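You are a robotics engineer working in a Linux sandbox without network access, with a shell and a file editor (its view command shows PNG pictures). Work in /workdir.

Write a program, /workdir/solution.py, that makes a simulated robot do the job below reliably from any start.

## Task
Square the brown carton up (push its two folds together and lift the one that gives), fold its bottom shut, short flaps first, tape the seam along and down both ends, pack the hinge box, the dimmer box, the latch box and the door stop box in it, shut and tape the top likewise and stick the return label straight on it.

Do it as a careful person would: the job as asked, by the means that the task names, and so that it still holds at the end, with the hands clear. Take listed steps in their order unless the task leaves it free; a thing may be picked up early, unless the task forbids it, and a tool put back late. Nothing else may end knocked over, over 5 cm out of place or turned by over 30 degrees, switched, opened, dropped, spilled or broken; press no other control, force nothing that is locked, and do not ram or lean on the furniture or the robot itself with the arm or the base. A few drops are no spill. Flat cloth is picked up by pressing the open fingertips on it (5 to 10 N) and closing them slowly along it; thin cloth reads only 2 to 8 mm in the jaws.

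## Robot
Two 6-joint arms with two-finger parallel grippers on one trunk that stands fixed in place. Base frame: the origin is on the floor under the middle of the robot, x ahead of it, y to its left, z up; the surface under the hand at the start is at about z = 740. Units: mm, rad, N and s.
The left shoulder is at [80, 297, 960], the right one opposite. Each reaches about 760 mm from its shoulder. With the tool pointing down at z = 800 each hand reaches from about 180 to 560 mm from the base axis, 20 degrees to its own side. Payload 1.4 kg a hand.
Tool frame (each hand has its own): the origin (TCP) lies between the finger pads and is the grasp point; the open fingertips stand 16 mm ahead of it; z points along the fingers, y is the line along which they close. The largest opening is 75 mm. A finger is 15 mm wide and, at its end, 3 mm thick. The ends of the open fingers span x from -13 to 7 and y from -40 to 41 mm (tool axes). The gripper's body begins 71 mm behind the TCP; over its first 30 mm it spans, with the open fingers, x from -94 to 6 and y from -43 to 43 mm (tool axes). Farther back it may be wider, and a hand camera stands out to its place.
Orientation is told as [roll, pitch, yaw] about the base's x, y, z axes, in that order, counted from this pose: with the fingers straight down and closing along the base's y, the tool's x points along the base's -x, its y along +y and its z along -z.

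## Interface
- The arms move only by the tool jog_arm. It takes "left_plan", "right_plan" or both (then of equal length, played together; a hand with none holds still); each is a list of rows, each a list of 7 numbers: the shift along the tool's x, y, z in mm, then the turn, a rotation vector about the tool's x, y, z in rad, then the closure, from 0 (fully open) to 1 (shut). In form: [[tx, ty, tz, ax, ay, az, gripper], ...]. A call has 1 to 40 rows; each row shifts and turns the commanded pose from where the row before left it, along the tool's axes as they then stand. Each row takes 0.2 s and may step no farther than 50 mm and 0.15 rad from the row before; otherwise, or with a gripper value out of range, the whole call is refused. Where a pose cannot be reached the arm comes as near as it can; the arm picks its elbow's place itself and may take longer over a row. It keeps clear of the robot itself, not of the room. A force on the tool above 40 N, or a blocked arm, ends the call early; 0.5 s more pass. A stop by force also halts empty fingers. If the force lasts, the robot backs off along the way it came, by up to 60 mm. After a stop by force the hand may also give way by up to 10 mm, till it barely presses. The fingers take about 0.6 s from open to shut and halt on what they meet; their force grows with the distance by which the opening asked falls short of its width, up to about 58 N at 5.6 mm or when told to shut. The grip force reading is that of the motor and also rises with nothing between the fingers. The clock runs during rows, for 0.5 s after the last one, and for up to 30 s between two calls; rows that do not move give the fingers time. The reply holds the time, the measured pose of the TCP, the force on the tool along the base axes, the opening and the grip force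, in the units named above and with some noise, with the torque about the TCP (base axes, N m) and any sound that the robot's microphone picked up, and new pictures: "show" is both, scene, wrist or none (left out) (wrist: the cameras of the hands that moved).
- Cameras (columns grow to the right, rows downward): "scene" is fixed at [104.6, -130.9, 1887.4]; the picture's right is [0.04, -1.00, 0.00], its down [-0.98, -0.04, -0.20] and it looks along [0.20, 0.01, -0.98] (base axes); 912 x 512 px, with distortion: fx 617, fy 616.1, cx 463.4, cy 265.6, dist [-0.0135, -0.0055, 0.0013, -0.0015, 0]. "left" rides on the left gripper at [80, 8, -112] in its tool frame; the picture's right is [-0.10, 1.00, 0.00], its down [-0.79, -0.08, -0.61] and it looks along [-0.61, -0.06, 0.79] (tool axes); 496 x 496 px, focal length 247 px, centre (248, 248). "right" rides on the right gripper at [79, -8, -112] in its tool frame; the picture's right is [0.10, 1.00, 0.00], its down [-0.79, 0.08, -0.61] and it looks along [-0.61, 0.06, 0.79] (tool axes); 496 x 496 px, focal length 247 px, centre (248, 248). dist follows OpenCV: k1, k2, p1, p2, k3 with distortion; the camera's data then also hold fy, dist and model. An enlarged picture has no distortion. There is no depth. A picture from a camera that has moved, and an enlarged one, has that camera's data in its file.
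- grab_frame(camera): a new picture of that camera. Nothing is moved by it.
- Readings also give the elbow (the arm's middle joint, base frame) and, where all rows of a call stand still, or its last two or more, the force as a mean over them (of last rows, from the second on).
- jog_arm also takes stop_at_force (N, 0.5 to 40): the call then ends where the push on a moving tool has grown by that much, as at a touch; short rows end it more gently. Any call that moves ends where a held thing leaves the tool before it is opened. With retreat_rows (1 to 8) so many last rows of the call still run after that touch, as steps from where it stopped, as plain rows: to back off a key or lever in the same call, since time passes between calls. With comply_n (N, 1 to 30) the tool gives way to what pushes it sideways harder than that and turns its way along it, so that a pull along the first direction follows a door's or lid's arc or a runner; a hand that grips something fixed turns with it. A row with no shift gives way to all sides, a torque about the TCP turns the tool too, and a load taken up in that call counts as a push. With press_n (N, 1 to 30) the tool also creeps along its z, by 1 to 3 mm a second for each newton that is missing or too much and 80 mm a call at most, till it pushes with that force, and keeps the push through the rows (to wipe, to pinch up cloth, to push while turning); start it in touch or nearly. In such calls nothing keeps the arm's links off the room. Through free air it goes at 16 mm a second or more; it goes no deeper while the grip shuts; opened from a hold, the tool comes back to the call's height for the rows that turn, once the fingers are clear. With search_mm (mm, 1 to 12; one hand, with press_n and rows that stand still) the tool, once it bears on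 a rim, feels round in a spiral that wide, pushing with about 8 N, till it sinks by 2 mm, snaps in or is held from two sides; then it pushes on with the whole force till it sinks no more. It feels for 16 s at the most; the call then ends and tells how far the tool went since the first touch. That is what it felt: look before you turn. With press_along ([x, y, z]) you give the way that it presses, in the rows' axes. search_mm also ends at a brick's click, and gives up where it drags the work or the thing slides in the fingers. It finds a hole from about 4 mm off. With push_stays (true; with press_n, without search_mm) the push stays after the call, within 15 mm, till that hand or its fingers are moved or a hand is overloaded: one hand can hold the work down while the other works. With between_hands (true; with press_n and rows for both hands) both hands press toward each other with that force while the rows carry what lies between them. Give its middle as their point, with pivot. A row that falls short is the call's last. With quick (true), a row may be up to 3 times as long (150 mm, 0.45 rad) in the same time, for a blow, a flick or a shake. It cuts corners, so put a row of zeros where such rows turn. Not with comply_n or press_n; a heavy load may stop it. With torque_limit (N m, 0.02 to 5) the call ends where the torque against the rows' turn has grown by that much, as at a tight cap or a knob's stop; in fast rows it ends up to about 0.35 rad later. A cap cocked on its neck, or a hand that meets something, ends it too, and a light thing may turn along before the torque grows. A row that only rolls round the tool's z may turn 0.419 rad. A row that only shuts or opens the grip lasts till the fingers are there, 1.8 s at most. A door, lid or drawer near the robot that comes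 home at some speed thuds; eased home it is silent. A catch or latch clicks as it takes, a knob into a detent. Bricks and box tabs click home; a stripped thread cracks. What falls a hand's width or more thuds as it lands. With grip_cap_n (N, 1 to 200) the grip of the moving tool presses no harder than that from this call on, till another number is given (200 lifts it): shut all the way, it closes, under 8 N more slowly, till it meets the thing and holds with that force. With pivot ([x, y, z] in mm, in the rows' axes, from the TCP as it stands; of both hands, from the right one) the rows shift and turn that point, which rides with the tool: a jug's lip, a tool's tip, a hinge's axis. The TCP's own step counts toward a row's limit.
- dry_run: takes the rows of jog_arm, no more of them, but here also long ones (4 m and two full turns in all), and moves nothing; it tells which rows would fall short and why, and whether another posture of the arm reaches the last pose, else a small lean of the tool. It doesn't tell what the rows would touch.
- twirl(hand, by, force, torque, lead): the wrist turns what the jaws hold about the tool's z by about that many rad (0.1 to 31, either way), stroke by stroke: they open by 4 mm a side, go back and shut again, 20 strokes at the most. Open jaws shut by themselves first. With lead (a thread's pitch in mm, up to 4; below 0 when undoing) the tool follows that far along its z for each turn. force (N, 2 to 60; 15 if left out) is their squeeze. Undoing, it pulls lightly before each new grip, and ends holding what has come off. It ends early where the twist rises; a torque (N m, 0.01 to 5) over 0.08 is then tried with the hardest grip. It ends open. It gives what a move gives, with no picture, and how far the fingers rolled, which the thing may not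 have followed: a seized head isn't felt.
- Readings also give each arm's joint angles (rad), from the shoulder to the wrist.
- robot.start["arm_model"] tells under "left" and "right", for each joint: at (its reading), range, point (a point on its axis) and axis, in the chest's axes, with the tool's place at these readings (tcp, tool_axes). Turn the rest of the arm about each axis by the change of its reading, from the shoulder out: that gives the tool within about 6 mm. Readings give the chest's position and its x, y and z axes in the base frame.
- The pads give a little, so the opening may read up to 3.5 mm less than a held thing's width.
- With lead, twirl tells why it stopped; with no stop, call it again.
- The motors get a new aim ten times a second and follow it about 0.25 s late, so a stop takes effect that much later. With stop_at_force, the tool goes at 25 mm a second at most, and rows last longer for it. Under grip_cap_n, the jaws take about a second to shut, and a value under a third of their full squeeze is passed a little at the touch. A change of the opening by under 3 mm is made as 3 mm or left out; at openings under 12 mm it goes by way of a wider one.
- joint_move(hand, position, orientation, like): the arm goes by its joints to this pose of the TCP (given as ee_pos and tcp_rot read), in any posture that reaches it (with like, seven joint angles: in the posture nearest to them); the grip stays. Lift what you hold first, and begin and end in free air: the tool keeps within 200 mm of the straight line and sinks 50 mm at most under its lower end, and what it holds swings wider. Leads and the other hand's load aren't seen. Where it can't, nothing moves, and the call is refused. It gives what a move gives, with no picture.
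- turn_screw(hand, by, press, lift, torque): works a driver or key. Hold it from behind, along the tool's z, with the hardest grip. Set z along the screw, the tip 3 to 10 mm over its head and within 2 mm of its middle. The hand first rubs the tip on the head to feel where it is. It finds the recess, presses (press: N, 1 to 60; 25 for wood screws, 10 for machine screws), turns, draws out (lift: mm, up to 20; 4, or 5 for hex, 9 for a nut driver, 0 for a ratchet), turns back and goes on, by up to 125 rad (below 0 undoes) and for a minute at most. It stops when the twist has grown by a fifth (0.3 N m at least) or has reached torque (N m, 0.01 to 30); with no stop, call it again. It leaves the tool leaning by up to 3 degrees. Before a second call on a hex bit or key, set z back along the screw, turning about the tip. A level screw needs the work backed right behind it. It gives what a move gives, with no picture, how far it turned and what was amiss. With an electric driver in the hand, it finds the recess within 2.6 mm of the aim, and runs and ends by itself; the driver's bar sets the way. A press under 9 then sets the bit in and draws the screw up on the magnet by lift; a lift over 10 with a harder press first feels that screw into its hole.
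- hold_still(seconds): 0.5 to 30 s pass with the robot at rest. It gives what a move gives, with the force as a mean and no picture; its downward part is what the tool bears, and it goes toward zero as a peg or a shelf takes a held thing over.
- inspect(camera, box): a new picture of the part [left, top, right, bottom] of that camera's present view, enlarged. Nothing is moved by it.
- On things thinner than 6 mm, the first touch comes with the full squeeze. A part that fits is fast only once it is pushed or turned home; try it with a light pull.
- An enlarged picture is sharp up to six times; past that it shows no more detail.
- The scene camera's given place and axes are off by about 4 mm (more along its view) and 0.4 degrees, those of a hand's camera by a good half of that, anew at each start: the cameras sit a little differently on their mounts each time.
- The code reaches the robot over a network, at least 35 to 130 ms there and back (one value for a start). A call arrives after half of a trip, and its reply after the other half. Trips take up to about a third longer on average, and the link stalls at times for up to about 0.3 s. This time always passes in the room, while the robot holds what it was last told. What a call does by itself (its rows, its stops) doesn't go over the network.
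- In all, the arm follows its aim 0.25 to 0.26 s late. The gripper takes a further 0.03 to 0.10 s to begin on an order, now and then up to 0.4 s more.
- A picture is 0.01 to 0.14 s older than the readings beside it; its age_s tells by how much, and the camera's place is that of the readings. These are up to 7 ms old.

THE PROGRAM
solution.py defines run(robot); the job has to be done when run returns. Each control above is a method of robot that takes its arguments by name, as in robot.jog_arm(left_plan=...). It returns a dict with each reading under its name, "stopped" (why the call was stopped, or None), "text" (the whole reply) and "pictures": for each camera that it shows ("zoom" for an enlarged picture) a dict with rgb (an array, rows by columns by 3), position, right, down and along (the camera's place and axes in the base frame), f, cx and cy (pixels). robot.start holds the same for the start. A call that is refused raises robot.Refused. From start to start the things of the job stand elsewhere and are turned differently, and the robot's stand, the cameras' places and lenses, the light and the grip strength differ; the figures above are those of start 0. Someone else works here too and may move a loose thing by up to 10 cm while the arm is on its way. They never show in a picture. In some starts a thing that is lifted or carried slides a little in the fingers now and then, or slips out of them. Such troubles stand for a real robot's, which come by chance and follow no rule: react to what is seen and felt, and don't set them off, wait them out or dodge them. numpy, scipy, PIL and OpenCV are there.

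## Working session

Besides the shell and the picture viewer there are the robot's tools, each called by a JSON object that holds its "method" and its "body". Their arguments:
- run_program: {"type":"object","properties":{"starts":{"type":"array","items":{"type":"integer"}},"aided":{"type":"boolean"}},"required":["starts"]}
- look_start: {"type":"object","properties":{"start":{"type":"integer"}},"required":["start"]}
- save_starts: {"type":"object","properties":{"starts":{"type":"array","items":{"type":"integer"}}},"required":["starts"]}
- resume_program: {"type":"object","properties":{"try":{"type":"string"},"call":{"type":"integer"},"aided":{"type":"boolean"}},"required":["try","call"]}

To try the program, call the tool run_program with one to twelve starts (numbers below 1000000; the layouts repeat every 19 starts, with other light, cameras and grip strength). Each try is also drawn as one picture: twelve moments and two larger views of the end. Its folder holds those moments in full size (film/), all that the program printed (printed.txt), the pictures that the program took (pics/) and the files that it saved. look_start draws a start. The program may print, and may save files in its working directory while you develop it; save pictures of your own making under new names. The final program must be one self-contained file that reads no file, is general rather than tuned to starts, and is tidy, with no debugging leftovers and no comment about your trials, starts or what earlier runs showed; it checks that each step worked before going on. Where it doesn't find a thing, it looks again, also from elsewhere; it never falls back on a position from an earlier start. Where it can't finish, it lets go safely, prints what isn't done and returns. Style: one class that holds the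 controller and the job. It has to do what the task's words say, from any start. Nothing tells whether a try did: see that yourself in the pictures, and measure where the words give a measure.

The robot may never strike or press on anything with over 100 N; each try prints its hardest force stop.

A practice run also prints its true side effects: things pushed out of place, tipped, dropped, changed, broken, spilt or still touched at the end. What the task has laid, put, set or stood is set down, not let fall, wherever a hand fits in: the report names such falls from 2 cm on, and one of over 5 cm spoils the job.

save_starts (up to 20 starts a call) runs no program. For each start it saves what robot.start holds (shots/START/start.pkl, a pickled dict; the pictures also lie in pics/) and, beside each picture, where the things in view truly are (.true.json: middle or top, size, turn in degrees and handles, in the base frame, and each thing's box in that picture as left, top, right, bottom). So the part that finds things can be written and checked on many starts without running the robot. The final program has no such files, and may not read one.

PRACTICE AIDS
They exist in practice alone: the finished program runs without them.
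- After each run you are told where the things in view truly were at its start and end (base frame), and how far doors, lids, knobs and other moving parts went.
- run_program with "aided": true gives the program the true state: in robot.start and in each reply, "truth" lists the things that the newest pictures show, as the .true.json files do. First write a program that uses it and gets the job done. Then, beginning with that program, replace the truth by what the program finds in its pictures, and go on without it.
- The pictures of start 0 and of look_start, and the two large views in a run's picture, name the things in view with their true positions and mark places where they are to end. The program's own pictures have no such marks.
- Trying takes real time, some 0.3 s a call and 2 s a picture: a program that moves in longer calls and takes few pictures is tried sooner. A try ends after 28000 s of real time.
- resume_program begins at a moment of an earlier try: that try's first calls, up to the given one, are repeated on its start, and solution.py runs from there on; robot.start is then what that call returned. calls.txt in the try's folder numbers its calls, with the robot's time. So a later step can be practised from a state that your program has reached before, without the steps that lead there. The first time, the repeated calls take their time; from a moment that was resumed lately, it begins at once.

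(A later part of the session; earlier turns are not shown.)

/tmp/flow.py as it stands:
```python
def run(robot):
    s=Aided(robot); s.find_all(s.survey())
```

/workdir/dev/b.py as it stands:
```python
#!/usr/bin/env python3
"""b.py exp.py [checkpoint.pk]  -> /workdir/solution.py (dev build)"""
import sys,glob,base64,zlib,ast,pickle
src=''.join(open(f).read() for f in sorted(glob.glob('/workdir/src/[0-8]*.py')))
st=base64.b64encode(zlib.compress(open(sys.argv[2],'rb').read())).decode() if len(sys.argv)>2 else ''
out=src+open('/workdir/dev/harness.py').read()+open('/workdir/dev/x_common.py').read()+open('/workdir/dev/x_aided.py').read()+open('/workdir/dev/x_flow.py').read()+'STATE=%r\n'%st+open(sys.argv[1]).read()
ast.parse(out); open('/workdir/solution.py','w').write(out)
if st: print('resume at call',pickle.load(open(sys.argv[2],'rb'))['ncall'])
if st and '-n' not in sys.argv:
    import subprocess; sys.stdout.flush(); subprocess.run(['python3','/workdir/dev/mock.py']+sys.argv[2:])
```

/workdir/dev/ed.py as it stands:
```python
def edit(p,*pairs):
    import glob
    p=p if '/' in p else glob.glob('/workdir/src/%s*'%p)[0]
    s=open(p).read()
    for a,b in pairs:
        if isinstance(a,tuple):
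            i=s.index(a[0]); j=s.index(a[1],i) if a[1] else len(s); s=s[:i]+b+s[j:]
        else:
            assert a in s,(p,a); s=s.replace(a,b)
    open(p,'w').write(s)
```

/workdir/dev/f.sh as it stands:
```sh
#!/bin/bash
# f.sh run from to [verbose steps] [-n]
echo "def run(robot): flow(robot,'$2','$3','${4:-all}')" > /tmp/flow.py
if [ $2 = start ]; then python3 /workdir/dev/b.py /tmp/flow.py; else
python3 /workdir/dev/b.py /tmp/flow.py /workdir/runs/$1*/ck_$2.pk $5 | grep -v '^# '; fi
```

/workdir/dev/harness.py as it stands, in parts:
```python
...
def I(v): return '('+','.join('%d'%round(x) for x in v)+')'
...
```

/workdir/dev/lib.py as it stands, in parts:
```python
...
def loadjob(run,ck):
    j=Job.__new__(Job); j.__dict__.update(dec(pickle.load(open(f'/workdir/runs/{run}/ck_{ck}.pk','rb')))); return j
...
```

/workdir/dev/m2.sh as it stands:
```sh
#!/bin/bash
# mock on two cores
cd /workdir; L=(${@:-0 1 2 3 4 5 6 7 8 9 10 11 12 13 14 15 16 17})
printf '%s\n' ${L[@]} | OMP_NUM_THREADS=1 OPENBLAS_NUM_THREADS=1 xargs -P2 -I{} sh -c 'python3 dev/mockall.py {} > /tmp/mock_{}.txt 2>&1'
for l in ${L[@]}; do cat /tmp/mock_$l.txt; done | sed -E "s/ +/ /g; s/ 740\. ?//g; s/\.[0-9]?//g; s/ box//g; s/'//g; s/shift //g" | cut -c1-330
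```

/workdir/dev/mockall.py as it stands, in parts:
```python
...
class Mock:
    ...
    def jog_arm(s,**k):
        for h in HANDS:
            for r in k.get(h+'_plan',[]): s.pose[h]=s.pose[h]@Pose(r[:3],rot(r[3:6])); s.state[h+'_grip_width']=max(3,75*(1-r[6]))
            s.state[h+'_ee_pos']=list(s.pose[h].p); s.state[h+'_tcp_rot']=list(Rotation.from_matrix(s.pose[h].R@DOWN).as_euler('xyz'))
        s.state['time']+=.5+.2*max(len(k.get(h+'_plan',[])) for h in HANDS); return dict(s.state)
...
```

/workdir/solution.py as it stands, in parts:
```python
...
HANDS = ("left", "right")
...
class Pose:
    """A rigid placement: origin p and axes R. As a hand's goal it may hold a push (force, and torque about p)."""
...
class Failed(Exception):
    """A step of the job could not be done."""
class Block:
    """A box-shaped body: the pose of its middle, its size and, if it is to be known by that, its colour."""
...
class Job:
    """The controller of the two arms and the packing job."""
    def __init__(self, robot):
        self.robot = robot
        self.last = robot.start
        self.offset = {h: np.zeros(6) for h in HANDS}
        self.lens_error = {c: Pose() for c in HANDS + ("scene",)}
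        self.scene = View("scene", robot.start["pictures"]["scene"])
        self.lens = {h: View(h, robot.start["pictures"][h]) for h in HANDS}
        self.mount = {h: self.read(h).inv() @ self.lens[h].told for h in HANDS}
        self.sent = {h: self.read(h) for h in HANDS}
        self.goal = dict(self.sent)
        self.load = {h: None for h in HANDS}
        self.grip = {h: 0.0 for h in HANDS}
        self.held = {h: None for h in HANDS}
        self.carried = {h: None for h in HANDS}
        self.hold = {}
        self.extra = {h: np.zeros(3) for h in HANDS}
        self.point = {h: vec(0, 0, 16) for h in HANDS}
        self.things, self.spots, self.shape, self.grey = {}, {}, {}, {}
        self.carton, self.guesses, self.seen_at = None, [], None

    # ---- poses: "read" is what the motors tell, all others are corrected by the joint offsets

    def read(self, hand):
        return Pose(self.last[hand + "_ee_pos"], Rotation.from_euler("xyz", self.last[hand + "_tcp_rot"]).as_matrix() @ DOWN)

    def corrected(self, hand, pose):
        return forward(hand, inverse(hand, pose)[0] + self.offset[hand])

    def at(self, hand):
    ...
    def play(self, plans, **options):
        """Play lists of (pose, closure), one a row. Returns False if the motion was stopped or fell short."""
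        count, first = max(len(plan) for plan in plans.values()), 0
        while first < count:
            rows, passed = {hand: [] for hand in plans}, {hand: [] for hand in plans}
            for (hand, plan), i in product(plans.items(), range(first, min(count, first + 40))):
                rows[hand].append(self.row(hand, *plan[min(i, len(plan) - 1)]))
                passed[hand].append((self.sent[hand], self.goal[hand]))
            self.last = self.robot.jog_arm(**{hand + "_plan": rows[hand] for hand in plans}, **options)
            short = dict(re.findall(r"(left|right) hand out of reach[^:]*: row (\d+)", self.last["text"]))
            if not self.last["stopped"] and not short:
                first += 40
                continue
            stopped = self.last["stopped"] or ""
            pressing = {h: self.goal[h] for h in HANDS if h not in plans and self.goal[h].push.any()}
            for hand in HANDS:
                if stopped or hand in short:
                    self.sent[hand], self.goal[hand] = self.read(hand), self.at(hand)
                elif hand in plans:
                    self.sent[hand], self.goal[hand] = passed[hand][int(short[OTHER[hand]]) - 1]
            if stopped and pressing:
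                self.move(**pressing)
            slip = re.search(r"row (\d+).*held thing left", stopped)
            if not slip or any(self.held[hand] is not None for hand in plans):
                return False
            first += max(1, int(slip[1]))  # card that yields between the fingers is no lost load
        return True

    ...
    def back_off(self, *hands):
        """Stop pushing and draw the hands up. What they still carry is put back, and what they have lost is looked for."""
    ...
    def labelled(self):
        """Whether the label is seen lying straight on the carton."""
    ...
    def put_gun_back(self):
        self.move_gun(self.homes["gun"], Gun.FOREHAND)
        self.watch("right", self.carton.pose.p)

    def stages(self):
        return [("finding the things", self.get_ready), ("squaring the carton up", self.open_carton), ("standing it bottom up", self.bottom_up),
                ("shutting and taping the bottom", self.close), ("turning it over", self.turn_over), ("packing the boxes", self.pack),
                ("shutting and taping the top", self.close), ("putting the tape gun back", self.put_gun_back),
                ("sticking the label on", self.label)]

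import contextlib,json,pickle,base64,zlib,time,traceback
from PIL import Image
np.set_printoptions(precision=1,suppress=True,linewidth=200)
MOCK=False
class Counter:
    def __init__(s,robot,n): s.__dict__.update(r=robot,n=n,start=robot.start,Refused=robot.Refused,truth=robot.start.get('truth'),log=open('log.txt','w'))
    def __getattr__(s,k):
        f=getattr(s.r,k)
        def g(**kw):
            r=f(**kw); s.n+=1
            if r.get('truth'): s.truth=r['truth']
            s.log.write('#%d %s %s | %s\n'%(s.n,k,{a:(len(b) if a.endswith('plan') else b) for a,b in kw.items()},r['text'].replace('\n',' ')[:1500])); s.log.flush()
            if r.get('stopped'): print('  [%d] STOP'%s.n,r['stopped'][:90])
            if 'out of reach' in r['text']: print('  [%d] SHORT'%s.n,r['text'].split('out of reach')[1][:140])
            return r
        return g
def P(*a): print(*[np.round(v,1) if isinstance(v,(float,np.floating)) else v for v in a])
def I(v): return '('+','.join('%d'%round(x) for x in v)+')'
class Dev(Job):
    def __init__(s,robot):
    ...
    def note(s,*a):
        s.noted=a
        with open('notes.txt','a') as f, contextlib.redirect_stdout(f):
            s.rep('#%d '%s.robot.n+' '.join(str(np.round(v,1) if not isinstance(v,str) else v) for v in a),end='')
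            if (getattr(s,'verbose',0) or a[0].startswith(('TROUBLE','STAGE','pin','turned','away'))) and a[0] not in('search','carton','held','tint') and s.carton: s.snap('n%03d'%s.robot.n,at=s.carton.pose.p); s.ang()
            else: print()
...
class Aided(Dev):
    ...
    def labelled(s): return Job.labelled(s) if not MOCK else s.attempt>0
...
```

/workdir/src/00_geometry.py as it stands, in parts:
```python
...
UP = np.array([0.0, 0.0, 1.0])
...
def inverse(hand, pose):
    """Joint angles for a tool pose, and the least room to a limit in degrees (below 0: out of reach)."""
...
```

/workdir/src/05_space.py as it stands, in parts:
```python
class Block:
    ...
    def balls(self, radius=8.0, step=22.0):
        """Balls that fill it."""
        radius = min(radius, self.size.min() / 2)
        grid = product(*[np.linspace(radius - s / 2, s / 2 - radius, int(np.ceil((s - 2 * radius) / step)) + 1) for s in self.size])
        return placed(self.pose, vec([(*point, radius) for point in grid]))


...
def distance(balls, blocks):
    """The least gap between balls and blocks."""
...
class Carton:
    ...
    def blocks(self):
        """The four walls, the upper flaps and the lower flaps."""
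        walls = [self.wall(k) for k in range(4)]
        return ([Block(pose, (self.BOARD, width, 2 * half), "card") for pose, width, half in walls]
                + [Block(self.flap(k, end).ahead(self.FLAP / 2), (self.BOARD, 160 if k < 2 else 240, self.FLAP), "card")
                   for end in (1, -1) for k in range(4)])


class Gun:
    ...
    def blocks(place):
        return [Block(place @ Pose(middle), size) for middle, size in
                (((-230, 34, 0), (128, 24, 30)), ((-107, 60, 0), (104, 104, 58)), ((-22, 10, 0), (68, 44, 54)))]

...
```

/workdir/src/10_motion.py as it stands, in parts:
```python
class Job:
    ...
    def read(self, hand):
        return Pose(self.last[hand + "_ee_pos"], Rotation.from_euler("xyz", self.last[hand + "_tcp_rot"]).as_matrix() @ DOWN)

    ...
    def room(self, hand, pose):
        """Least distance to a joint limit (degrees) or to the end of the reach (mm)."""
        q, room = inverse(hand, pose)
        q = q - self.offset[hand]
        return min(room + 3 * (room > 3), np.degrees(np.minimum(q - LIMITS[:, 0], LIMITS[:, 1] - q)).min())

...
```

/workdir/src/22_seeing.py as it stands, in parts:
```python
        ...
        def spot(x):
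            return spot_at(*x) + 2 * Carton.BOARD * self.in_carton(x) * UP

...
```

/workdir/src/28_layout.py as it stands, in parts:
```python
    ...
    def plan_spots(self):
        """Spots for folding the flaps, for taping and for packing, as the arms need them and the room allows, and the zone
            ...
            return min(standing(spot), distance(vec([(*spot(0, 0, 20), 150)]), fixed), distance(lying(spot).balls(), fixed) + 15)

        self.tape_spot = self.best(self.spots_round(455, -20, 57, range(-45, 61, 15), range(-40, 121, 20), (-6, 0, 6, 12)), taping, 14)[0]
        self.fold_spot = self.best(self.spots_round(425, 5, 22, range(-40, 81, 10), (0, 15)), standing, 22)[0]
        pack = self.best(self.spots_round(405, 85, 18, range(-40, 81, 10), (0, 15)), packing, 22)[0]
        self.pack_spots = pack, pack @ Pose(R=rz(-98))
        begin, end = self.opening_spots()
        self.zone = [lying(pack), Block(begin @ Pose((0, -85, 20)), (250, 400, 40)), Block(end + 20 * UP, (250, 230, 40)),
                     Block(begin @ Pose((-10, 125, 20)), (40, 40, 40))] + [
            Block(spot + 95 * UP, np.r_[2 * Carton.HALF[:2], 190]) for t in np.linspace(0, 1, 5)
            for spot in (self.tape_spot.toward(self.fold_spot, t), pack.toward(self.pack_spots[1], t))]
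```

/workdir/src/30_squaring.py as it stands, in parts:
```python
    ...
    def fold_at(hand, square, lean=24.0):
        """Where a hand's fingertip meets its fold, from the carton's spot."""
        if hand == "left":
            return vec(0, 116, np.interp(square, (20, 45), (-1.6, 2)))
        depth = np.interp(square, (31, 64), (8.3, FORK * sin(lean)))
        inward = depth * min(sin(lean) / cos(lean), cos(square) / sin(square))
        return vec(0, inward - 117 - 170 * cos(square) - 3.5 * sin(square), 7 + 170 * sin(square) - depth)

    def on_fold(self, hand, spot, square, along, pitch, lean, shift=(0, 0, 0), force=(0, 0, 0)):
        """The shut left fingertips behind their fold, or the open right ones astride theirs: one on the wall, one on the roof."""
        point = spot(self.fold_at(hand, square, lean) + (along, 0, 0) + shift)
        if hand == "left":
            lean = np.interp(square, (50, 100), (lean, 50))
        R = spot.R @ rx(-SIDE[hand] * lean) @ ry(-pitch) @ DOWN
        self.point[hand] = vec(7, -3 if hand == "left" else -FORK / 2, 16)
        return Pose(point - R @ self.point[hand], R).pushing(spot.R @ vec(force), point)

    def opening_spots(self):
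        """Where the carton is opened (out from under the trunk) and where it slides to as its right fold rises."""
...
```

```bash
cd /workdir && cat >> dev/lib.py <<'E'
def why(j,hand,way,opening,*without):
    for p in way:
        b=j.balls(hand,p,opening); G={n:distance(b,j.blocks(*[m for m in ['table','trunk','carton',*j.things] if m!=n])) for n in ['table','trunk','carton',*j.things] if n not in without}
        n=min(G,key=G.get); print(I(p.p),'room %.0f'%j.room(hand,p),I(np.degrees(inverse(hand,p)[0])),n,'%.0f'%G[n])
def found(L):
    run=[f for f in sorted(glob.glob('/workdir/runs/*/ck_found.pk')) if int(f.split('start')[-1].split('/')[0])%19==int(L)][-1].split('/')[-2]
    j=loadjob(run,'found'); j.note=lambda *a:0; j.plan_spots(); return j
E
cat > /tmp/t.py <<'E'
exec(open('/workdir/dev/lib.py').read())
j=found(14); b,e=j.opening_spots(); print(b.p,e.p,np.degrees(j.offset['left']))
for st in ((20,10,28),(0,25,28)):
    last=j.on_fold('left',e,100,*st); r=j.on_fold('left',b,2,*st,(0,9,0))
    why(j,'left',[r+70*UP,r,j.on_fold('left',b,50,*st),last,last+(0,14,8),last+(0,40,70)],0,'table','carton')
E
python3 /tmp/t.py
```

```text
[449.  111.5 740. ] [449.  111.5 740. ] [ 2.5 -0.3  0.4 -4.6 -0.5  4.5]
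(460,249,822) room 49 (-4,36,98,34,63,7) latch box 77
(460,249,752) room 61 (-4,45,101,22,63,7) latch box 17
(461,240,756) room 61 (-3,45,101,22,63,8) latch box 22
(461,244,751) room 38 (-11,52,99,19,40,4) latch box -4
(461,258,759) room 38 (-13,52,98,24,40,1) latch box -0
(461,284,821) room 38 (-16,45,93,39,39,-5) latch box 57
(436,247,822) room 51 (-4,21,124,6,66,14) latch box 73
(436,247,752) room 48 (-4,34,127,-9,66,14) latch box 11
(437,238,756) room 48 (-2,33,127,-9,66,16) latch box 18
(436,242,751) room 41 (-12,43,127,-20,43,19) latch box -17
(436,256,759) room 40 (-14,41,125,-15,41,16) latch box -9
(436,282,821) room 38 (-18,31,122,3,40,11) latch box 50
```

```bash
cd /workdir && cat > /tmp/e.py <<'E'
exec(open('/workdir/dev/ed.py').read())
edit('28',("Block(begin @ Pose((-10, 125, 20)), (40, 40, 40))]","Block(begin @ Pose((-10, 125, 20)), (40, 40, 40)), Block(end @ Pose((-15, 145, 20)), (40, 80, 40))]"))
edit('80',(("    def stages(self):",None),'''    def stages(self):
        return [("finding the things", self.get_ready), ("squaring the carton up", self.open_carton), ("standing it bottom up", self.bottom_up),
                ("shutting and taping the bottom", self.close), ("turning it over", self.turn_over), ("packing the boxes", self.pack),
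                ("shutting and taping the top", self.close), ("putting the tape gun back", self.put_gun_back),
                ("sticking the label on", self.label)]

    def run(self):
        """Do the job. If a stage can't be done, let go, put the gun back and tell what is left."""
        stages = self.stages()
        for n, (_, stage) in enumerate(stages):
            try:
                stage()
            except Failed as trouble:
                print("Stopped: %s. Not done: %s." % (trouble, "; ".join(what for what, _ in stages[n:])))
                return self.leave_off()
        print("The carton is packed, taped and labelled.")

    def leave_off(self):
        try:
            self.back_off(*HANDS)
            if self.homes:
                self.put_gun_back()
        except Failed as trouble:
            print("While clearing up, %s." % trouble)
'''))
edit('10',("self.things, self.spots, self.shape, self.grey = {}, {}, {}, {}","self.things, self.spots, self.shape, self.grey, self.homes = {}, {}, {}, {}, {}"),
("""            self.last = self.robot.jog_arm(**{hand + "_plan": rows[hand] for hand in plans}, **options)
""","""            self.last = self.call("jog_arm", **{hand + "_plan": rows[hand] for hand in plans}, **options)
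"""),("""    # ---- poses: "read" """,'''    def call(self, control, **arguments):
        try:
            return getattr(self.robot, control)(**arguments)
        except self.robot.Refused as refusal:
            raise Failed("the robot refused a call (%s)" % refusal)

    # ---- poses: "read" '''))
E
python3 /tmp/e.py; cat > src/90_run.py <<'E'


def run(robot):
    Job(robot).run()
E
cat > dev/clean.py <<'E'
import glob,re,ast
src=''.join(open(f).read() for f in sorted(glob.glob('/workdir/src/*.py')))
src=re.sub(r'(?m)^ *self\.note\(.*\)\n','',src); src=re.sub(r'\n{4,}','\n\n\n',src); ast.parse(src); assert 'note(' not in src
open('/workdir/solution.py','w').write(src); print(src.count('\n'),'lines')
E
grep -n "self.robot\." src/*; dev/m2.sh | grep -v "^==" ; sed -n 1,30p src/20_calibration.py; dev/f.sh 0 start label none
```

```text
src/10_motion.py:27:        except self.robot.Refused as refusal:
src/20_calibration.py:14:            picture = self.robot.grab_frame(camera=camera)["pictures"][camera]
src/20_calibration.py:16:            picture = self.robot.inspect(camera=camera, box=[int(v) for v in box])["pictures"]["zoom"]
!! there is no room at the cartons folds
 !! room right -2 call 230
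    # ---- cameras and self-calibration

    def place_view(self, view):
        """Give a view the corrected place of its camera."""
        if view.name == "scene":
            view.pose = view.told @ self.lens_error["scene"]
        else:
            tool = self.corrected(view.name, view.told @ self.mount[view.name].inv())
            view.pose = tool @ self.mount[view.name] @ self.lens_error[view.name]
        return view

    def look(self, camera, box=None):
        if box is None:
            picture = self.robot.grab_frame(camera=camera)["pictures"][camera]
        else:
            picture = self.robot.inspect(camera=camera, box=[int(v) for v in box])["pictures"]["zoom"]
        view = self.place_view(View(camera, picture))
        view.hands = {h: (self.read(h), self.width(h)) for h in HANDS}
        if camera != "scene":
            view.strain += norm(self.aim(camera).push[:3]) / 5
        return view

    @staticmethod
    def features(view):
        """SIFT features of a picture and of slanted copies of it, so that far-apart views match."""
        gray = cv2.cvtColor(view.rgb, cv2.COLOR_RGB2GRAY)
        mask = np.full(gray.shape, 255, np.uint8)
        if view.name != "scene":
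            outline = [(240, 200), (258, 200), (330, 315), (405, 340), (405, 420), (355, 496), (140, 496), (90, 420),
                       (90, 340), (168, 315)]
```

```bash
cd /workdir && sed -i 's/self.robot.grab_frame(camera/self.call("grab_frame", camera/; s/self.robot.inspect(camera/self.call("inspect", camera/' src/20_calibration.py; grep -l "cartons folds\|carton's folds" /tmp/mock_*.txt; for l in $(seq 0 17); do echo -n "$l: "; grep -h "styles\|shift" /tmp/mock/$l/notes.txt | sed -E 's/\|.*//; s/np.float64//g; s/\.[0-9]+//g; s/ +/ /g; s/ box//; s/ 740. ?//; s/.(left|right).: //g; s/#[0-9]+ (shift|styles)//' | tr '\n' ' '; echo; done
```

```text
/tmp/mock_14.txt
0:  door stop [417 430.] 20 6   latch [469. 328] -176 6   {((38, -15, 10), (8)), ((38, 8, 24), 15)}   hinge [338 379] 16 8  
1:  {((-20, 25, 10), (3)), ((-20, 35, 24), (14))}   latch [425 404] -164 15  
2:  {((0, 25, 28), (8)), ((0, 35, 24), (12))}  
3:  {((0, 25, 28), 15), ((0, 35, 12), (7))}  
4:  {((0, 25, 28), 15), ((0, 35, 12), (11))}   latch [338 379] -164 6  
5:  {((0, 25, 28), 15), ((0, 35, 24), 15)}   dimmer [417 430.] -160 7   door stop [417 430.] -160 9   latch [417 430.] -160 9  
6:  door stop [382 501] -148 8   {((0, 25, 28), (13)), ((0, 35, 24), 15)}  
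7:  {((20, 0, 28), (14)), ((20, 48, 12), (8))}   door stop [425 404] 16 15  
8:  {((-20, 25, 28), (11)), ((-20, 22, 12), (7))}  
9:  {((-38, 25, 28), (8)), ((-38, 48, 12), (6))}   door stop [425 404] -164 15  
10:  {((0, 25, 28), 15), ((0, 35, 24), (7))}  
11:  latch [333 564.] 44 5   {((0, 25, 28), (8)), ((0, 35, 24), 15)}  
12:  latch [407 454] 24 5   {((0, 25, 28), (10)), ((0, 35, 24), 15)}   door stop [425 404] -164 15  
13:  latch [425 404] 16 14   dimmer [529 471.] 120 5   {((0, 25, 28), 15), ((0, 35, 12), (10))}   door stop [425 404] -164 15  
14:  {((20, 10, 28), (-4)), ((20, 35, 12), (7))}  
15:  {((0, 25, 18), (9)), ((0, 35, 12), (10))}   door stop [425 404] -164 15  
16:  dimmer [395 478] 28 11   {((0, 25, 28), 15), ((0, 35, 18), (12))}  
17:  {((38, 25, 28), 15), ((38, 8, 30), (6))}   door stop [425 404] -164 15  
```

```bash
cd /workdir && cat > /tmp/e.py <<'E'
exec(open('/workdir/dev/ed.py').read())
edit('28',("Pose((-15, 145, 20)), (40, 80, 40)","Pose((-25, 150, 20)), (60, 90, 40)"))
edit('30',("""        point = spot(self.fold_at(hand, square, lean) + (along, 0, 0) + shift)
        if hand == "left":
            lean = np.interp(square, (50, 100), (lean, 50))
""","""        lean = np.interp(square, (50, 100), (lean, 50)) if hand == "left" else np.interp(square, (24, 55), (lean, 24))
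        point = spot(self.fold_at(hand, square, lean) + (along, 0, 0) + shift)
"""))
E
python3 /tmp/e.py; dev/m2.sh | grep -v "^==" ; for l in $(seq 0 17); do echo -n "$l:$(grep -c shift /tmp/mock/$l/notes.txt) "; done; dev/f.sh 0 start label none
```

```text
 !! room right -2 call 230
!! there is no room at the cartons folds
0:3 1:1 2:0 3:0 4:1 5:3 6:1 7:1 8:0 9:1 10:0 11:1 12:2 13:3 14:1 15:1 16:1 17:1 
```

{"method": "run_program", "body": {"starts": [0,2,5,6,9,14], "aided": true}}

```text
start 0: the program ran to its end; ended at 1106 s after 858 calls; force stops 6, the hardest at 46 N; side effects: none; picture: runs/074_start0/film.png
truly, at the start (base frame, mm): brown carton middle [248.0, 116.0, 742.0], turned -84.0 degrees; hinge box middle [212.0, 306.0, 754.0], turned -147.0 degrees; brown carton inside top [204.0, 111.0, 828.0], turned -84.0 degrees; dimmer box middle [343.0, 360.0, 759.0], turned -47.0 degrees; latch box middle [533.0, 53.0, 756.0], turned 119.0 degrees; door stop box middle [477.0, 191.0, 757.0], turned -150.0 degrees; return label middle [315.0, -545.0, 815.0], turned -67.0 degrees; brown carton back wall middle [266.0, -53.0, 752.0], turned to 178.0 degrees (shut 90.0, open 0.0); brown carton back top flap middle [359.0, -44.0, 752.0], turned to 0.0 degrees (shut 90.0, open 0.0); brown carton back bottom flap middle [172.0, -63.0, 752.0], turned to 0.0 degrees (shut 90.0, open 0.0); brown carton front top flap middle [341.0, 125.0, 742.0], turned to 0.0 degrees (shut 90.0, open 0.0); brown carton left wall middle [244.0, 151.0, 749.0], turned to 2.0 degrees (shut 90.0, open 0.0); brown carton front bottom flap middle [155.0, 106.0, 742.0], turned to 0.0 degrees (shut 90.0, open 0.0); brown carton left top flap middle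 [334.0, 160.0, 749.0], turned to 0.0 degrees (shut 90.0, open 0.0); brown carton left bottom flap middle [155.0, 141.0, 749.0], turned to 0.0 degrees (shut 90.0, open 0.0); red tape gun middle [380.0, -359.0, 769.0], turned 3.0 degrees
truly, at the end (base frame, mm): brown carton middle [451.0, 63.0, 792.0], turned 7.0 degrees; return label middle [463.0, -64.0, 845.0], turned -82.0 degrees; red tape gun middle [391.0, -364.0, 769.0], turned 3.0 degrees; brown carton back top flap middle [467.0, -67.0, 843.0], turned to 90.2 degrees (shut 90.0, open 0.0); brown carton left top flap middle [383.0, -33.0, 839.0], turned to 89.9 degrees (shut 90.0, open 0.0); brown carton back wall middle [472.0, -110.0, 792.0], turned to 90.0 degrees (shut 90.0, open 0.0); brown carton front top flap middle [456.0, 20.0, 843.0], turned to 89.9 degrees (shut 90.0, open 0.0); brown carton left wall middle [341.0, -38.0, 792.0], turned to 90.0 degrees (shut 90.0, open 0.0); brown carton left bottom flap middle [383.0, -33.0, 745.0], turned to 89.7 degrees (shut 90.0, open 0.0); brown carton right top flap middle [540.0, -14.0, 839.0], turned to 89.9 degrees (shut 90.0, open 0.0); label feeder middle [339.0, -535.0, 777.0], turned -67.0 degrees; brown carton right wall middle [582.0, -9.0, 792.0], turned to 90.0 degrees (shut 90.0, open 0.0)
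truly, parts that move: brown carton back wall turns from 90 (shut) to 0 (open) degrees: 178 at the start, 45 to 178 on the way, 90 at the end; brown carton back top flap turns from 90 (shut) to 0 (open) degrees: 0 at the start, -11.6 to 90.3 on the way, 90.2 at the end; brown carton back bottom flap turns from 90 (shut) to 0 (open) degrees: 0 at the start, -18.1 to 90.3 on the way, 90 at the end; brown carton front top flap turns from 90 (shut) to 0 (open) degrees: 0 at the start, -17.6 to 90.3 on the way, 89.9 at the end; brown carton left wall turns from 90 (shut) to 0 (open) degrees: 2 at the start, 2 to 135 on the way, 90 at the end; brown carton front bottom flap turns from 90 (shut) to 0 (open) degrees: 0 at the start, -11.2 to 90.3 on the way, 90 at the end; brown carton left top flap turns from 90 (shut) to 0 (open) degrees: 0 at the start, -0.9 to 130.8 on the way, 89.9 at the end; brown carton left bottom flap turns from 90 (shut) to 0 (open) degrees: 0 at the start, -0.6 to 144.1 on the way, 89.7 at the end
  [96] the left hand was held back
While squaring the carton up, the left hand was held back.
  [124] STOP stopped in row 3 (left hand): the force on the tool passed its limit at 40 N (the readings
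  [127] STOP stopped in row 3 (left hand): the force on the tool passed its limit at 40 N (the readings
  [128] STOP stopped in row 6 (left hand): the force on the tool passed its limit at 46 N (the readings
  [129] STOP stopped in row 6 (left hand): the force on the tool passed its limit at 42 N (the readings
  [130] STOP stopped in row 5 (left hand): the force on the tool passed its limit at 40 N (the readings
  [131] STOP stopped in row 3 (left hand): the force on the tool passed its limit at 40 N (the readings
  gun moved 8.8 #352
  gun moved 8.6 #756
  gun moved 12.3 #792
DONE label #858

start 2: the program ran to its end; ended at 237 s after 162 calls; force stops 0; side effects: none; picture: runs/074_start2/film.png
truly, at the start (base frame, mm): hinge box middle [350.0, 395.0, 754.0], turned 94.0 degrees; brown carton inside top [479.0, 269.0, 828.0], turned -93.0 degrees; dimmer box middle [431.0, 543.0, 759.0], turned 0.0 degrees; latch box middle [686.0, 470.0, 756.0], turned -144.0 degrees; door stop box middle [557.0, 471.0, 757.0], turned -9.0 degrees; return label middle [524.0, -342.0, 815.0], turned -77.0 degrees; brown carton left bottom flap middle [436.0, 307.0, 749.0], turned to 0.0 degrees (shut 90.0, open 0.0); brown carton right bottom flap middle [424.0, 67.0, 745.0], turned to -0.0 degrees (shut 90.0, open 0.0); brown carton back bottom flap middle [421.0, 102.0, 752.0], turned to 0.0 degrees (shut 90.0, open 0.0); brown carton front bottom flap middle [430.0, 272.0, 742.0], turned to 0.0 degrees (shut 90.0, open 0.0); brown carton left wall middle [526.0, 302.0, 749.0], turned to 2.0 degrees (shut 90.0, open 0.0); brown carton right wall middle [513.0, 62.0, 745.0], turned to 2.0 degrees (shut 90.0, open 0.0); brown carton back wall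 middle [515.0, 97.0, 752.0], turned to 178.0 degrees (shut 90.0, open 0.0); red tape gun middle [519.0, -145.0, 769.0], turned 7.0 degrees; brown carton left top flap middle [615.0, 297.0, 749.0], turned to 0.0 degrees (shut 90.0, open 0.0); brown carton right top flap middle [603.0, 58.0, 745.0], turned to -0.0 degrees (shut 90.0, open 0.0)
truly, at the end (base frame, mm): brown carton middle [502.0, 171.0, 742.0], turned -82.0 degrees; hinge box middle [350.0, 395.0, 754.0], turned 94.0 degrees; brown carton inside top [458.0, 165.0, 828.0], turned -82.0 degrees; dimmer box middle [431.0, 543.0, 759.0], turned 0.0 degrees; latch box middle [686.0, 470.0, 756.0], turned -144.0 degrees; door stop box middle [557.0, 471.0, 757.0], turned -9.0 degrees; return label middle [524.0, -342.0, 815.0], turned -77.0 degrees; label feeder middle [549.0, -336.0, 777.0], turned -77.0 degrees; brown carton left bottom flap middle [408.0, 194.0, 749.0], turned to -0.9 degrees (shut 90.0, open 0.0); brown carton front bottom flap middle [409.0, 159.0, 742.0], turned to 0.9 degrees (shut 90.0, open 0.0); brown carton left wall middle [497.0, 206.0, 749.0], turned to 2.0 degrees (shut 90.0, open 0.0); red tape gun middle [522.0, -171.0, 769.0], turned -10.0 degrees; brown carton left top flap middle [587.0, 218.0, 749.0], turned to -0.2 degrees (shut 90.0, open 0.0); brown carton front top flap middle [595.0, 184.0, 742.0], turned to 0.5 degrees (shut 90.0, open 0.0); brown carton back bottom flap middle [432.0, -10.0, 752.0], turned to -0.3 degrees (shut 90.0, open 0.0); brown carton right wall middle [530.0, -32.0, 745.0], turned to 2.0 degrees (shut 90.0, open 0.0)
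truly, parts that move: brown carton left bottom flap turns from 90 (shut) to 0 (open) degrees: 0 at the start, -1 to 0 on the way, -0.9 at the end; brown carton right bottom flap turns from 90 (shut) to 0 (open) degrees: -0 at the start, -0.1 to 0.6 on the way, 0.5 at the end; brown carton back bottom flap turns from 90 (shut) to 0 (open) degrees: 0 at the start, -0.3 to 0.4 on the way, -0.3 at the end; brown carton front bottom flap turns from 90 (shut) to 0 (open) degrees: 0 at the start, 0 to 1.1 on the way, 0.9 at the end; brown carton left wall turns from 90 (shut) to 0 (open) degrees: 2 at the start, 2 to 2.1 on the way, 2 at the end; brown carton right wall turns from 90 (shut) to 0 (open) degrees: 2 at the start, 2 to 2.1 on the way, 2 at the end; brown carton back wall turns from 90 (shut) to 0 (open) degrees: 178 at the start, 177.9 to 178 on the way, 178 at the end; brown carton left top flap turns from 90 (shut) to 0 (open) degrees: 0 at the start, -0.7 to 0 on the way, -0.2 at the end
  [51] the left hand was held back
While squaring the carton up, the left hand was held back.
  [82] the left hand was held back
While squaring the carton up, the left hand was held back.
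  [113] the left hand was held back
While squaring the carton up, the left hand was held back.
 carton #121 (508,196,-2) sq2 sc11 err(-2,-4,1,0) (-1,0,0,1) (-1,0,0,0) BAD37
 carton #136 (511,197,-1) sq2 sc50 err(0,-3,1,0) (-1,0,0,1) (-1,0,0,0) BAD37
  [145] a finger slipped off its fold
While squaring the carton up, a finger slipped off its fold.
  [154] there is no room at the carton's folds
While squaring the carton up, there is no room at the carton's folds.
FAILED in sq #162 Failed('squaring the carton up did not succeed') [('repeat', 1248)]

start 5: the program ran to its end; ended at 577 s after 402 calls; force stops 0; side effects: returns left top is still touched; picture: runs/074_start5/film.png
truly, at the start (base frame, mm): hinge box middle [397.0, 406.0, 754.0], turned 146.0 degrees; brown carton inside top [430.0, 221.0, 828.0], turned -101.0 degrees; dimmer box middle [590.0, 495.0, 759.0], turned -67.0 degrees; latch box middle [759.0, 445.0, 756.0], turned 168.0 degrees; door stop box middle [674.0, 348.0, 757.0], turned 130.0 degrees; return label middle [531.0, -358.0, 815.0], turned -101.0 degrees; brown carton back bottom flap middle [350.0, 64.0, 752.0], turned to 0.0 degrees (shut 90.0, open 0.0); brown carton back wall middle [442.0, 46.0, 752.0], turned to 178.0 degrees (shut 90.0, open 0.0); brown carton left bottom flap middle [392.0, 264.0, 749.0], turned to 0.0 degrees (shut 90.0, open 0.0); brown carton front bottom flap middle [382.0, 230.0, 742.0], turned to 0.0 degrees (shut 90.0, open 0.0); brown carton back top flap middle [534.0, 28.0, 752.0], turned to 0.0 degrees (shut 90.0, open 0.0); brown carton left wall middle [481.0, 247.0, 749.0], turned to 2.0 degrees (shut 90.0, open 0.0); red tape gun middle [512.0, -191.0, 769.0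], turned -2.0 degrees; brown carton front top flap middle [566.0, 195.0, 742.0], turned to 0.0 degrees (shut 90.0, open 0.0); brown carton left top flap middle [569.0, 230.0, 749.0], turned to 0.0 degrees (shut 90.0, open 0.0)
truly, at the end (base frame, mm): brown carton middle [311.0, -187.0, 741.0], turned 9.0 degrees; hinge box middle [397.0, 406.0, 754.0], turned 146.0 degrees; brown carton inside top [309.0, -231.0, 828.0], turned 9.0 degrees; dimmer box middle [590.0, 495.0, 759.0], turned -67.0 degrees; latch box middle [759.0, 445.0, 756.0], turned 168.0 degrees; door stop box middle [674.0, 348.0, 757.0], turned 130.0 degrees; return label middle [528.0, -382.0, 815.0], turned -77.0 degrees; brown carton back wall middle [297.0, -187.0, 914.0], turned to 91.2 degrees (shut 90.0, open 0.0); brown carton back bottom flap middle [313.0, -262.0, 881.0], turned to 53.0 degrees (shut 90.0, open 0.0); brown carton back top flap middle [282.0, -94.0, 913.0], turned to 0.4 degrees (shut 90.0, open 0.0); brown carton right bottom flap middle [389.0, -222.0, 837.0], turned to 88.3 degrees (shut 90.0, open 0.0); brown carton right wall middle [423.0, -167.0, 839.0], turned to 88.8 degrees (shut 90.0, open 0.0); brown carton left bottom flap middle [234.0, -247.0, 820.0], turned to 88.3 degrees (shut 90.0, open 0.0); brown carton front bottom flap middle [320.0, -264.0, 776.0], turned to 51.6 degrees (shut 90.0, open 0.0); brown carton right top flap middle [410.0, -78.0, 838.0], turned to -0.9 degrees (shut 90.0, open 0.0); brown carton left wall middle [184.0, -207.0, 816.0], turned to 88.8 degrees (shut 90.0, open 0.0)
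truly, parts that move: brown carton back bottom flap turns from 90 (shut) to 0 (open) degrees: 0 at the start, -16.8 to 90.3 on the way, 53 at the end; brown carton back wall turns from 90 (shut) to 0 (open) degrees: 178 at the start, 45 to 178 on the way, 91.2 at the end; brown carton left bottom flap turns from 90 (shut) to 0 (open) degrees: 0 at the start, -0.1 to 144.2 on the way, 88.3 at the end; brown carton front bottom flap turns from 90 (shut) to 0 (open) degrees: 0 at the start, -17.4 to 90.3 on the way, 51.6 at the end; brown carton back top flap turns from 90 (shut) to 0 (open) degrees: 0 at the start, -1.3 to 4 on the way, 0.4 at the end; brown carton left wall turns from 90 (shut) to 0 (open) degrees: 2 at the start, 2 to 135 on the way, 88.8 at the end; brown carton front top flap turns from 90 (shut) to 0 (open) degrees: 0 at the start, -2.4 to 25.4 on the way, 24.3 at the end; brown carton left top flap turns from 90 (shut) to 0 (open) degrees: 0 at the start, 0 to 1.5 on the way, 1.5 at the end
arton up, the left hand was held back.
  [234] STOP stopped in row 31 (right hand): the held thing left the tool; the commanded pose is now th
While shutting and taping, the right arm was stopped on its way.
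  search #240 gun False sc-48 
  search #242 gun False sc-13 
  search #251 gun False sc18 
  [252] the gun is not to be seen
While shutting and taping, the gun is not to be seen.
  [271] SHORT , approached as far as the arm can: row 6 (row 6: the arm would meet the robot's body; short by 4.0 mm and 0.0 rad)
right_ee_pos: [440.6, -4
  [272] SHORT , approached as far as the arm can: row 10 (row 10: the arm would meet the robot's body; short by 4.0 mm and 0.017 rad)
right_ee_pos: [447.6
  [273] SHORT , approached as far as the arm can: row 10 (row 10: the arm would meet the robot's body; short by 4.0 mm and 0.0 rad)
right_ee_pos: [447.9, 
  [274] SHORT , approached as far as the arm can: row 10 (row 10: the arm would meet the robot's body; short by 3.0 mm and 0.0 rad)
right_ee_pos: [447.7, 
  [275] SHORT , approached as far as the arm can: row 9 (row 9: the arm would meet the robot's body; short by 3.0 mm and 0.0 rad)
right_ee_pos: [447.5, -3
  search #284 gun False sc-48 
  search #287 gun False sc-31 
  search #295 gun False sc19 
  [296] the gun is not to be seen
While taking the tape gun, the gun is not to be seen.
  search #302 gun False sc-49 
  search #305 gun False sc-28 
  search #313 gun False sc15 
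  [314] the gun is not to be seen
While taking the tape gun, the gun is not to be seen.
  search #320 gun False sc-49 
  search #323 gun False sc-25 
  search #331 gun False sc15 
  [332] the gun is not to be seen
While taking the tape gun, the gun is not to be seen.
  search #338 gun False sc-49 
  search #341 gun False sc-29 
  search #349 gun False sc16 
  [350] the gun is not to be seen
While taking the tape gun, the gun is not to be seen.
  search #356 gun False sc-49 
  search #359 gun False sc-34 
  search #367 gun False sc12 
  [368] the gun is not to be seen
While taking the tape gun, the gun is not to be seen.
While shutting and taping, taking the tape gun did not succeed.
 carton #386 (426,-2,49) sq89 sc0 err(142,-186,-64,1) (88,88,53,52) (0,-1,0,0) BAD176
While shutting and taping, the carton is not to be seen.
 carton #402 (426,-2,49) sq89 sc2 err(142,-186,-64,1) (88,88,53,52) (0,-1,0,0) BAD176
While shutting and taping, the carton is not to be seen.
FAILED in taped0 #402 Failed('shutting and taping did not succeed') [('repeat', 1248)]

start 6: the program ran to its end; ended at 1154 s after 832 calls; force stops 0; side effects: none; picture: runs/074_start6/film.png
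truly, at the start (base frame, mm): brown carton middle [405.0, 155.0, 742.0], turned -93.0 degrees; hinge box middle [349.0, 374.0, 754.0], turned -88.0 degrees; brown carton inside top [361.0, 157.0, 828.0], turned -93.0 degrees; dimmer box middle [531.0, 391.0, 759.0], turned 120.0 degrees; latch box middle [664.0, 255.0, 756.0], turned -96.0 degrees; door stop box middle [622.0, 99.0, 757.0], turned -71.0 degrees; return label middle [459.0, -424.0, 815.0], turned -70.0 degrees; label feeder middle [484.0, -415.0, 777.0], turned -70.0 degrees; brown carton left bottom flap middle [317.0, 194.0, 749.0], turned to 0.0 degrees (shut 90.0, open 0.0); brown carton left wall middle [407.0, 190.0, 749.0], turned to 2.0 degrees (shut 90.0, open 0.0); red tape gun middle [459.0, -214.0, 769.0], turned -7.0 degrees; brown carton front bottom flap middle [311.0, 159.0, 742.0], turned to 0.0 degrees (shut 90.0, open 0.0); brown carton left top flap middle [497.0, 186.0, 749.0], turned to 0.0 degrees (shut 90.0, open 0.0); brown carton front top flap middle [499.0, 151.0, 742.0], turned to 0.0 degrees (shut 90.0, open 0.0); brown carton right bottom flap middle [306.0, -46.0, 745.0], turned to -0.0 degrees (shut 90.0, open 0.0); brown carton right wall middle [396.0, -50.0, 745.0], turned to 2.0 degrees (shut 90.0, open 0.0)
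truly, at the end (base frame, mm): brown carton middle [445.0, 69.0, 792.0], turned 8.0 degrees; return label middle [464.0, -59.0, 845.0], turned -82.0 degrees; brown carton back top flap middle [463.0, -60.0, 843.0], turned to 90.2 degrees (shut 90.0, open 0.0); brown carton left top flap middle [379.0, -29.0, 839.0], turned to 89.9 degrees (shut 90.0, open 0.0); red tape gun middle [467.0, -212.0, 769.0], turned -7.0 degrees; brown carton back wall middle [469.0, -103.0, 792.0], turned to 89.6 degrees (shut 90.0, open 0.0); brown carton front top flap middle [452.0, 26.0, 843.0], turned to 90.2 degrees (shut 90.0, open 0.0); brown carton left wall middle [337.0, -34.0, 792.0], turned to 90.4 degrees (shut 90.0, open 0.0); label feeder middle [484.0, -415.0, 777.0], turned -70.0 degrees; brown carton right top flap middle [535.0, -5.0, 839.0], turned to 89.9 degrees (shut 90.0, open 0.0); brown carton right wall middle [578.0, 0.0, 792.0], turned to 90.4 degrees (shut 90.0, open 0.0)
truly, parts that move: brown carton left bottom flap turns from 90 (shut) to 0 (open) degrees: 0 at the start, -1 to 139.7 on the way, 89.7 at the end; brown carton left wall turns from 90 (shut) to 0 (open) degrees: 2 at the start, 2 to 135 on the way, 90.4 at the end; brown carton front bottom flap turns from 90 (shut) to 0 (open) degrees: 0 at the start, -17.2 to 90.3 on the way, 90 at the end; brown carton left top flap turns from 90 (shut) to 0 (open) degrees: 0 at the start, -0.7 to 127.7 on the way, 89.9 at the end; brown carton front top flap turns from 90 (shut) to 0 (open) degrees: 0 at the start, -16.4 to 90.3 on the way, 90.2 at the end; brown carton right bottom flap turns from 90 (shut) to 0 (open) degrees: -0 at the start, -0.6 to 139.1 on the way, 89.7 at the end; brown carton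 right wall turns from 90 (shut) to 0 (open) degrees: 2 at the start, 2 to 135 on the way, 90.4 at the end; brown carton right top flap turns from 90 (shut) to 0 (open) degrees: -0 at the start, -1.5 to 131.5 on the way, 89.9 at the end
  [73] the left hand was held back
While squaring the carton up, the left hand was held back.
  search #434 door stop box False sc19 
  door stop box moved 59.7 #437
  latch box moved 8.8 #519
  [740] STOP stopped in row 5 (right hand): the held thing left the tool; the commanded pose is now the
  [741] the gun slipped out
While moving the tape gun, the gun slipped out.
  gun moved 9.4 #769
DONE label #832

start 9: the program ran to its end; ended at 248 s after 167 calls; force stops 2, the hardest at 56 N; side effects: none; picture: runs/074_start9/film.png
truly, at the start (base frame, mm): brown carton middle [420.0, 145.0, 742.0], turned -73.0 degrees; hinge box middle [354.0, 449.0, 754.0], turned -154.0 degrees; brown carton inside top [378.0, 132.0, 828.0], turned -73.0 degrees; dimmer box middle [634.0, 457.0, 759.0], turned -34.0 degrees; latch box middle [480.0, 370.0, 756.0], turned -67.0 degrees; door stop box middle [673.0, 332.0, 757.0], turned -54.0 degrees; return label middle [523.0, -398.0, 815.0], turned -73.0 degrees; brown carton back bottom flap middle [380.0, -45.0, 752.0], turned to 0.0 degrees (shut 90.0, open 0.0); brown carton right bottom flap middle [393.0, -77.0, 745.0], turned to -0.0 degrees (shut 90.0, open 0.0); brown carton left bottom flap middle [324.0, 153.0, 749.0], turned to 0.0 degrees (shut 90.0, open 0.0); brown carton left wall middle [410.0, 179.0, 749.0], turned to 2.0 degrees (shut 90.0, open 0.0); brown carton front bottom flap middle [330.0, 118.0, 742.0], turned to 0.0 degrees (shut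 90.0, open 0.0); brown carton back wall middle [469.0, -18.0, 752.0], turned to 178.0 degrees (shut 90.0, open 0.0); brown carton right wall middle [480.0, -51.0, 745.0], turned to 2.0 degrees (shut 90.0, open 0.0); brown carton left top flap middle [496.0, 205.0, 749.0], turned to 0.0 degrees (shut 90.0, open 0.0); brown carton front top flap middle [510.0, 172.0, 742.0], turned to 0.0 degrees (shut 90.0, open 0.0)
truly, at the end (base frame, mm): brown carton middle [446.0, 53.0, 742.0], turned -70.0 degrees; hinge box middle [354.0, 449.0, 754.0], turned -154.0 degrees; brown carton inside top [404.0, 38.0, 828.0], turned -70.0 degrees; dimmer box middle [634.0, 457.0, 759.0], turned -34.0 degrees; latch box middle [480.0, 370.0, 756.0], turned -67.0 degrees; door stop box middle [673.0, 332.0, 757.0], turned -54.0 degrees; return label middle [523.0, -398.0, 815.0], turned -73.0 degrees; brown carton back bottom flap middle [415.0, -138.0, 759.0], turned to 0.4 degrees (shut 90.0, open 0.0); brown carton right bottom flap middle [431.0, -170.0, 749.0], turned to -0.0 degrees (shut 90.0, open 0.0); brown carton left wall middle [433.0, 87.0, 753.0], turned to 4.6 degrees (shut 90.0, open 0.0); brown carton back wall middle [503.0, -106.0, 759.0], turned to 175.4 degrees (shut 90.0, open 0.0); brown carton right wall middle [516.0, -139.0, 749.0], turned to 4.6 degrees (shut 90.0, open 0.0); brown carton left bottom flap middle [349.0, 56.0, 752.0], turned to 0.4 degrees (shut 90.0, open 0.0); brown carton left top flap middle [518.0, 117.0, 752.0], turned to 0.4 degrees (shut 90.0, open 0.0); red tape gun middle [544.0, -268.0, 769.0], turned -5.0 degrees; brown carton front bottom flap middle [357.0, 21.0, 742.0], turned to 0.0 degrees (shut 90.0, open 0.0)
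truly, parts that move: brown carton back bottom flap turns from 90 (shut) to 0 (open) degrees: 0 at the start, 0 to 0.5 on the way, 0.4 at the end; brown carton right bottom flap turns from 90 (shut) to 0 (open) degrees: -0 at the start, -0.1 to -0 on the way, -0 at the end; brown carton left bottom flap turns from 90 (shut) to 0 (open) degrees: 0 at the start, 0 to 0.4 on the way, 0.4 at the end; brown carton left wall turns from 90 (shut) to 0 (open) degrees: 2 at the start, 2 to 30.2 on the way, 4.6 at the end; brown carton front bottom flap turns from 90 (shut) to 0 (open) degrees: 0 at the start, 0 to 0 on the way, 0 at the end; brown carton back wall turns from 90 (shut) to 0 (open) degrees: 178 at the start, 149.8 to 178 on the way, 175.4 at the end; brown carton right wall turns from 90 (shut) to 0 (open) degrees: 2 at the start, 2 to 30.2 on the way, 4.6 at the end; brown carton left top flap turns from 90 (shut) to 0 (open) degrees: 0 at the start, 0 to 0.4 on the way, 0.4 at the end
  [51] the left hand was held back
While squaring the carton up, the left hand was held back.
  [81] the left hand was held back
While squaring the carton up, the left hand was held back.
  [110] the left hand was held back
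While squaring the carton up, the left hand was held back.
  [139] STOP stopped in row 3 (left hand): the force on the tool passed its limit at 51 N (the readings
  [140] STOP stopped in row 9 (left hand): the force on the tool passed its limit at 56 N (the readings
  [159] there is no room at the carton's folds
While squaring the carton up, there is no room at the carton's folds.
FAILED in sq #167 Failed('squaring the carton up did not succeed') [('repeat', 1248)]

start 14: the program ran to its end; ended at 1063 s after 845 calls; force stops 0; side effects: none; picture: runs/074_start14/film.png
truly, at the start (base frame, mm): brown carton middle [443.0, 131.0, 742.0], turned -82.0 degrees; hinge box middle [277.0, 312.0, 754.0], turned -115.0 degrees; brown carton inside top [399.0, 124.0, 828.0], turned -82.0 degrees; dimmer box middle [263.0, 446.0, 759.0], turned 176.0 degrees; latch box middle [388.0, 373.0, 756.0], turned 89.0 degrees; door stop box middle [538.0, 406.0, 757.0], turned 36.0 degrees; return label middle [380.0, -447.0, 815.0], turned -71.0 degrees; brown carton back bottom flap middle [375.0, -51.0, 752.0], turned to 0.0 degrees (shut 90.0, open 0.0); brown carton right bottom flap middle [384.0, -85.0, 745.0], turned to -0.0 degrees (shut 90.0, open 0.0); brown carton front bottom flap middle [350.0, 117.0, 742.0], turned to 0.0 degrees (shut 90.0, open 0.0); brown carton left bottom flap middle [349.0, 152.0, 749.0], turned to 0.0 degrees (shut 90.0, open 0.0); brown carton back wall middle [468.0, -37.0, 752.0], turned to 178.0 degrees (shut 90.0, open 0.0); brown carton left wall middle [438.0, 165.0, 749.0], turned to 2.0 degrees (shut 90.0, open 0.0); brown carton right wall middle [473.0, -72.0, 745.0], turned to 2.0 degrees (shut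 90.0, open 0.0); brown carton left top flap middle [527.0, 179.0, 749.0], turned to 0.0 degrees (shut 90.0, open 0.0); brown carton front top flap middle [536.0, 144.0, 742.0], turned to 0.0 degrees (shut 90.0, open 0.0)
truly, at the end (base frame, mm): brown carton middle [440.0, 77.0, 792.0], turned 8.0 degrees; return label middle [458.0, -49.0, 845.0], turned -82.0 degrees; brown carton left top flap middle [374.0, -20.0, 839.0], turned to 89.9 degrees (shut 90.0, open 0.0); brown carton back top flap middle [459.0, -52.0, 843.0], turned to 90.2 degrees (shut 90.0, open 0.0); brown carton left wall middle [332.0, -26.0, 792.0], turned to 89.6 degrees (shut 90.0, open 0.0); red tape gun middle [405.0, -263.0, 769.0], turned -3.0 degrees; brown carton back wall middle [465.0, -95.0, 792.0], turned to 90.4 degrees (shut 90.0, open 0.0); brown carton front top flap middle [446.0, 34.0, 843.0], turned to 90.2 degrees (shut 90.0, open 0.0); brown carton left bottom flap middle [374.0, -20.0, 745.0], turned to 89.7 degrees (shut 90.0, open 0.0); brown carton back bottom flap middle [459.0, -52.0, 742.0], turned to 90.0 degrees (shut 90.0, open 0.0); brown carton right top flap middle [530.0, 2.0, 839.0], turned to 89.9 degrees (shut 90.0, open 0.0); label feeder middle [405.0, -439.0, 777.0], turned -71.0 degrees; brown carton right wall middle [573.0, 8.0, 792.0], turned to 89.6 degrees (shut 90.0, open 0.0)
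truly, parts that move: brown carton back bottom flap turns from 90 (shut) to 0 (open) degrees: 0 at the start, -16.1 to 90.3 on the way, 90 at the end; brown carton right bottom flap turns from 90 (shut) to 0 (open) degrees: -0 at the start, -0.4 to 136.2 on the way, 89.7 at the end; brown carton front bottom flap turns from 90 (shut) to 0 (open) degrees: 0 at the start, -12 to 90.3 on the way, 90 at the end; brown carton left bottom flap turns from 90 (shut) to 0 (open) degrees: 0 at the start, -0.2 to 142.9 on the way, 89.7 at the end; brown carton back wall turns from 90 (shut) to 0 (open) degrees: 178 at the start, 45 to 178 on the way, 90.4 at the end; brown carton left wall turns from 90 (shut) to 0 (open) degrees: 2 at the start, 2 to 135 on the way, 89.6 at the end; brown carton right wall turns from 90 (shut) to 0 (open) degrees: 2 at the start, 2 to 135 on the way, 89.6 at the end; brown carton left top flap turns from 90 (shut) to 0 (open) degrees: 0 at the start, -1.3 to 129.7 on the way, 89.9 at the end
  [72] the right hand was held back
While squaring the carton up, the right hand was held back.
  search #450 hinge box False sc32 
  search #453 dimmer box False sc24 
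  dimmer box moved 10.4 #456
  held #490 latch box [ -1.5   0.2  -6.2   0.3 -10.7  -0.1] 56.3
  search #546 hinge box False sc8 
  search #549 hinge box True sc54 (5,-29,-3)
  hinge box moved 12.0 #549
  search #549 dimmer box False sc20 
  search #552 dimmer box True sc54 (5,-30,-3)
  dimmer box moved 17.1 #552
  [745] STOP stopped in row 5 (right hand): the held thing left the tool; the commanded pose is now the
  [746] the gun slipped out
While moving the tape gun, the gun slipped out.
  search #751 gun False sc-32 
  gun moved 174.3 #754
DONE label #845
```

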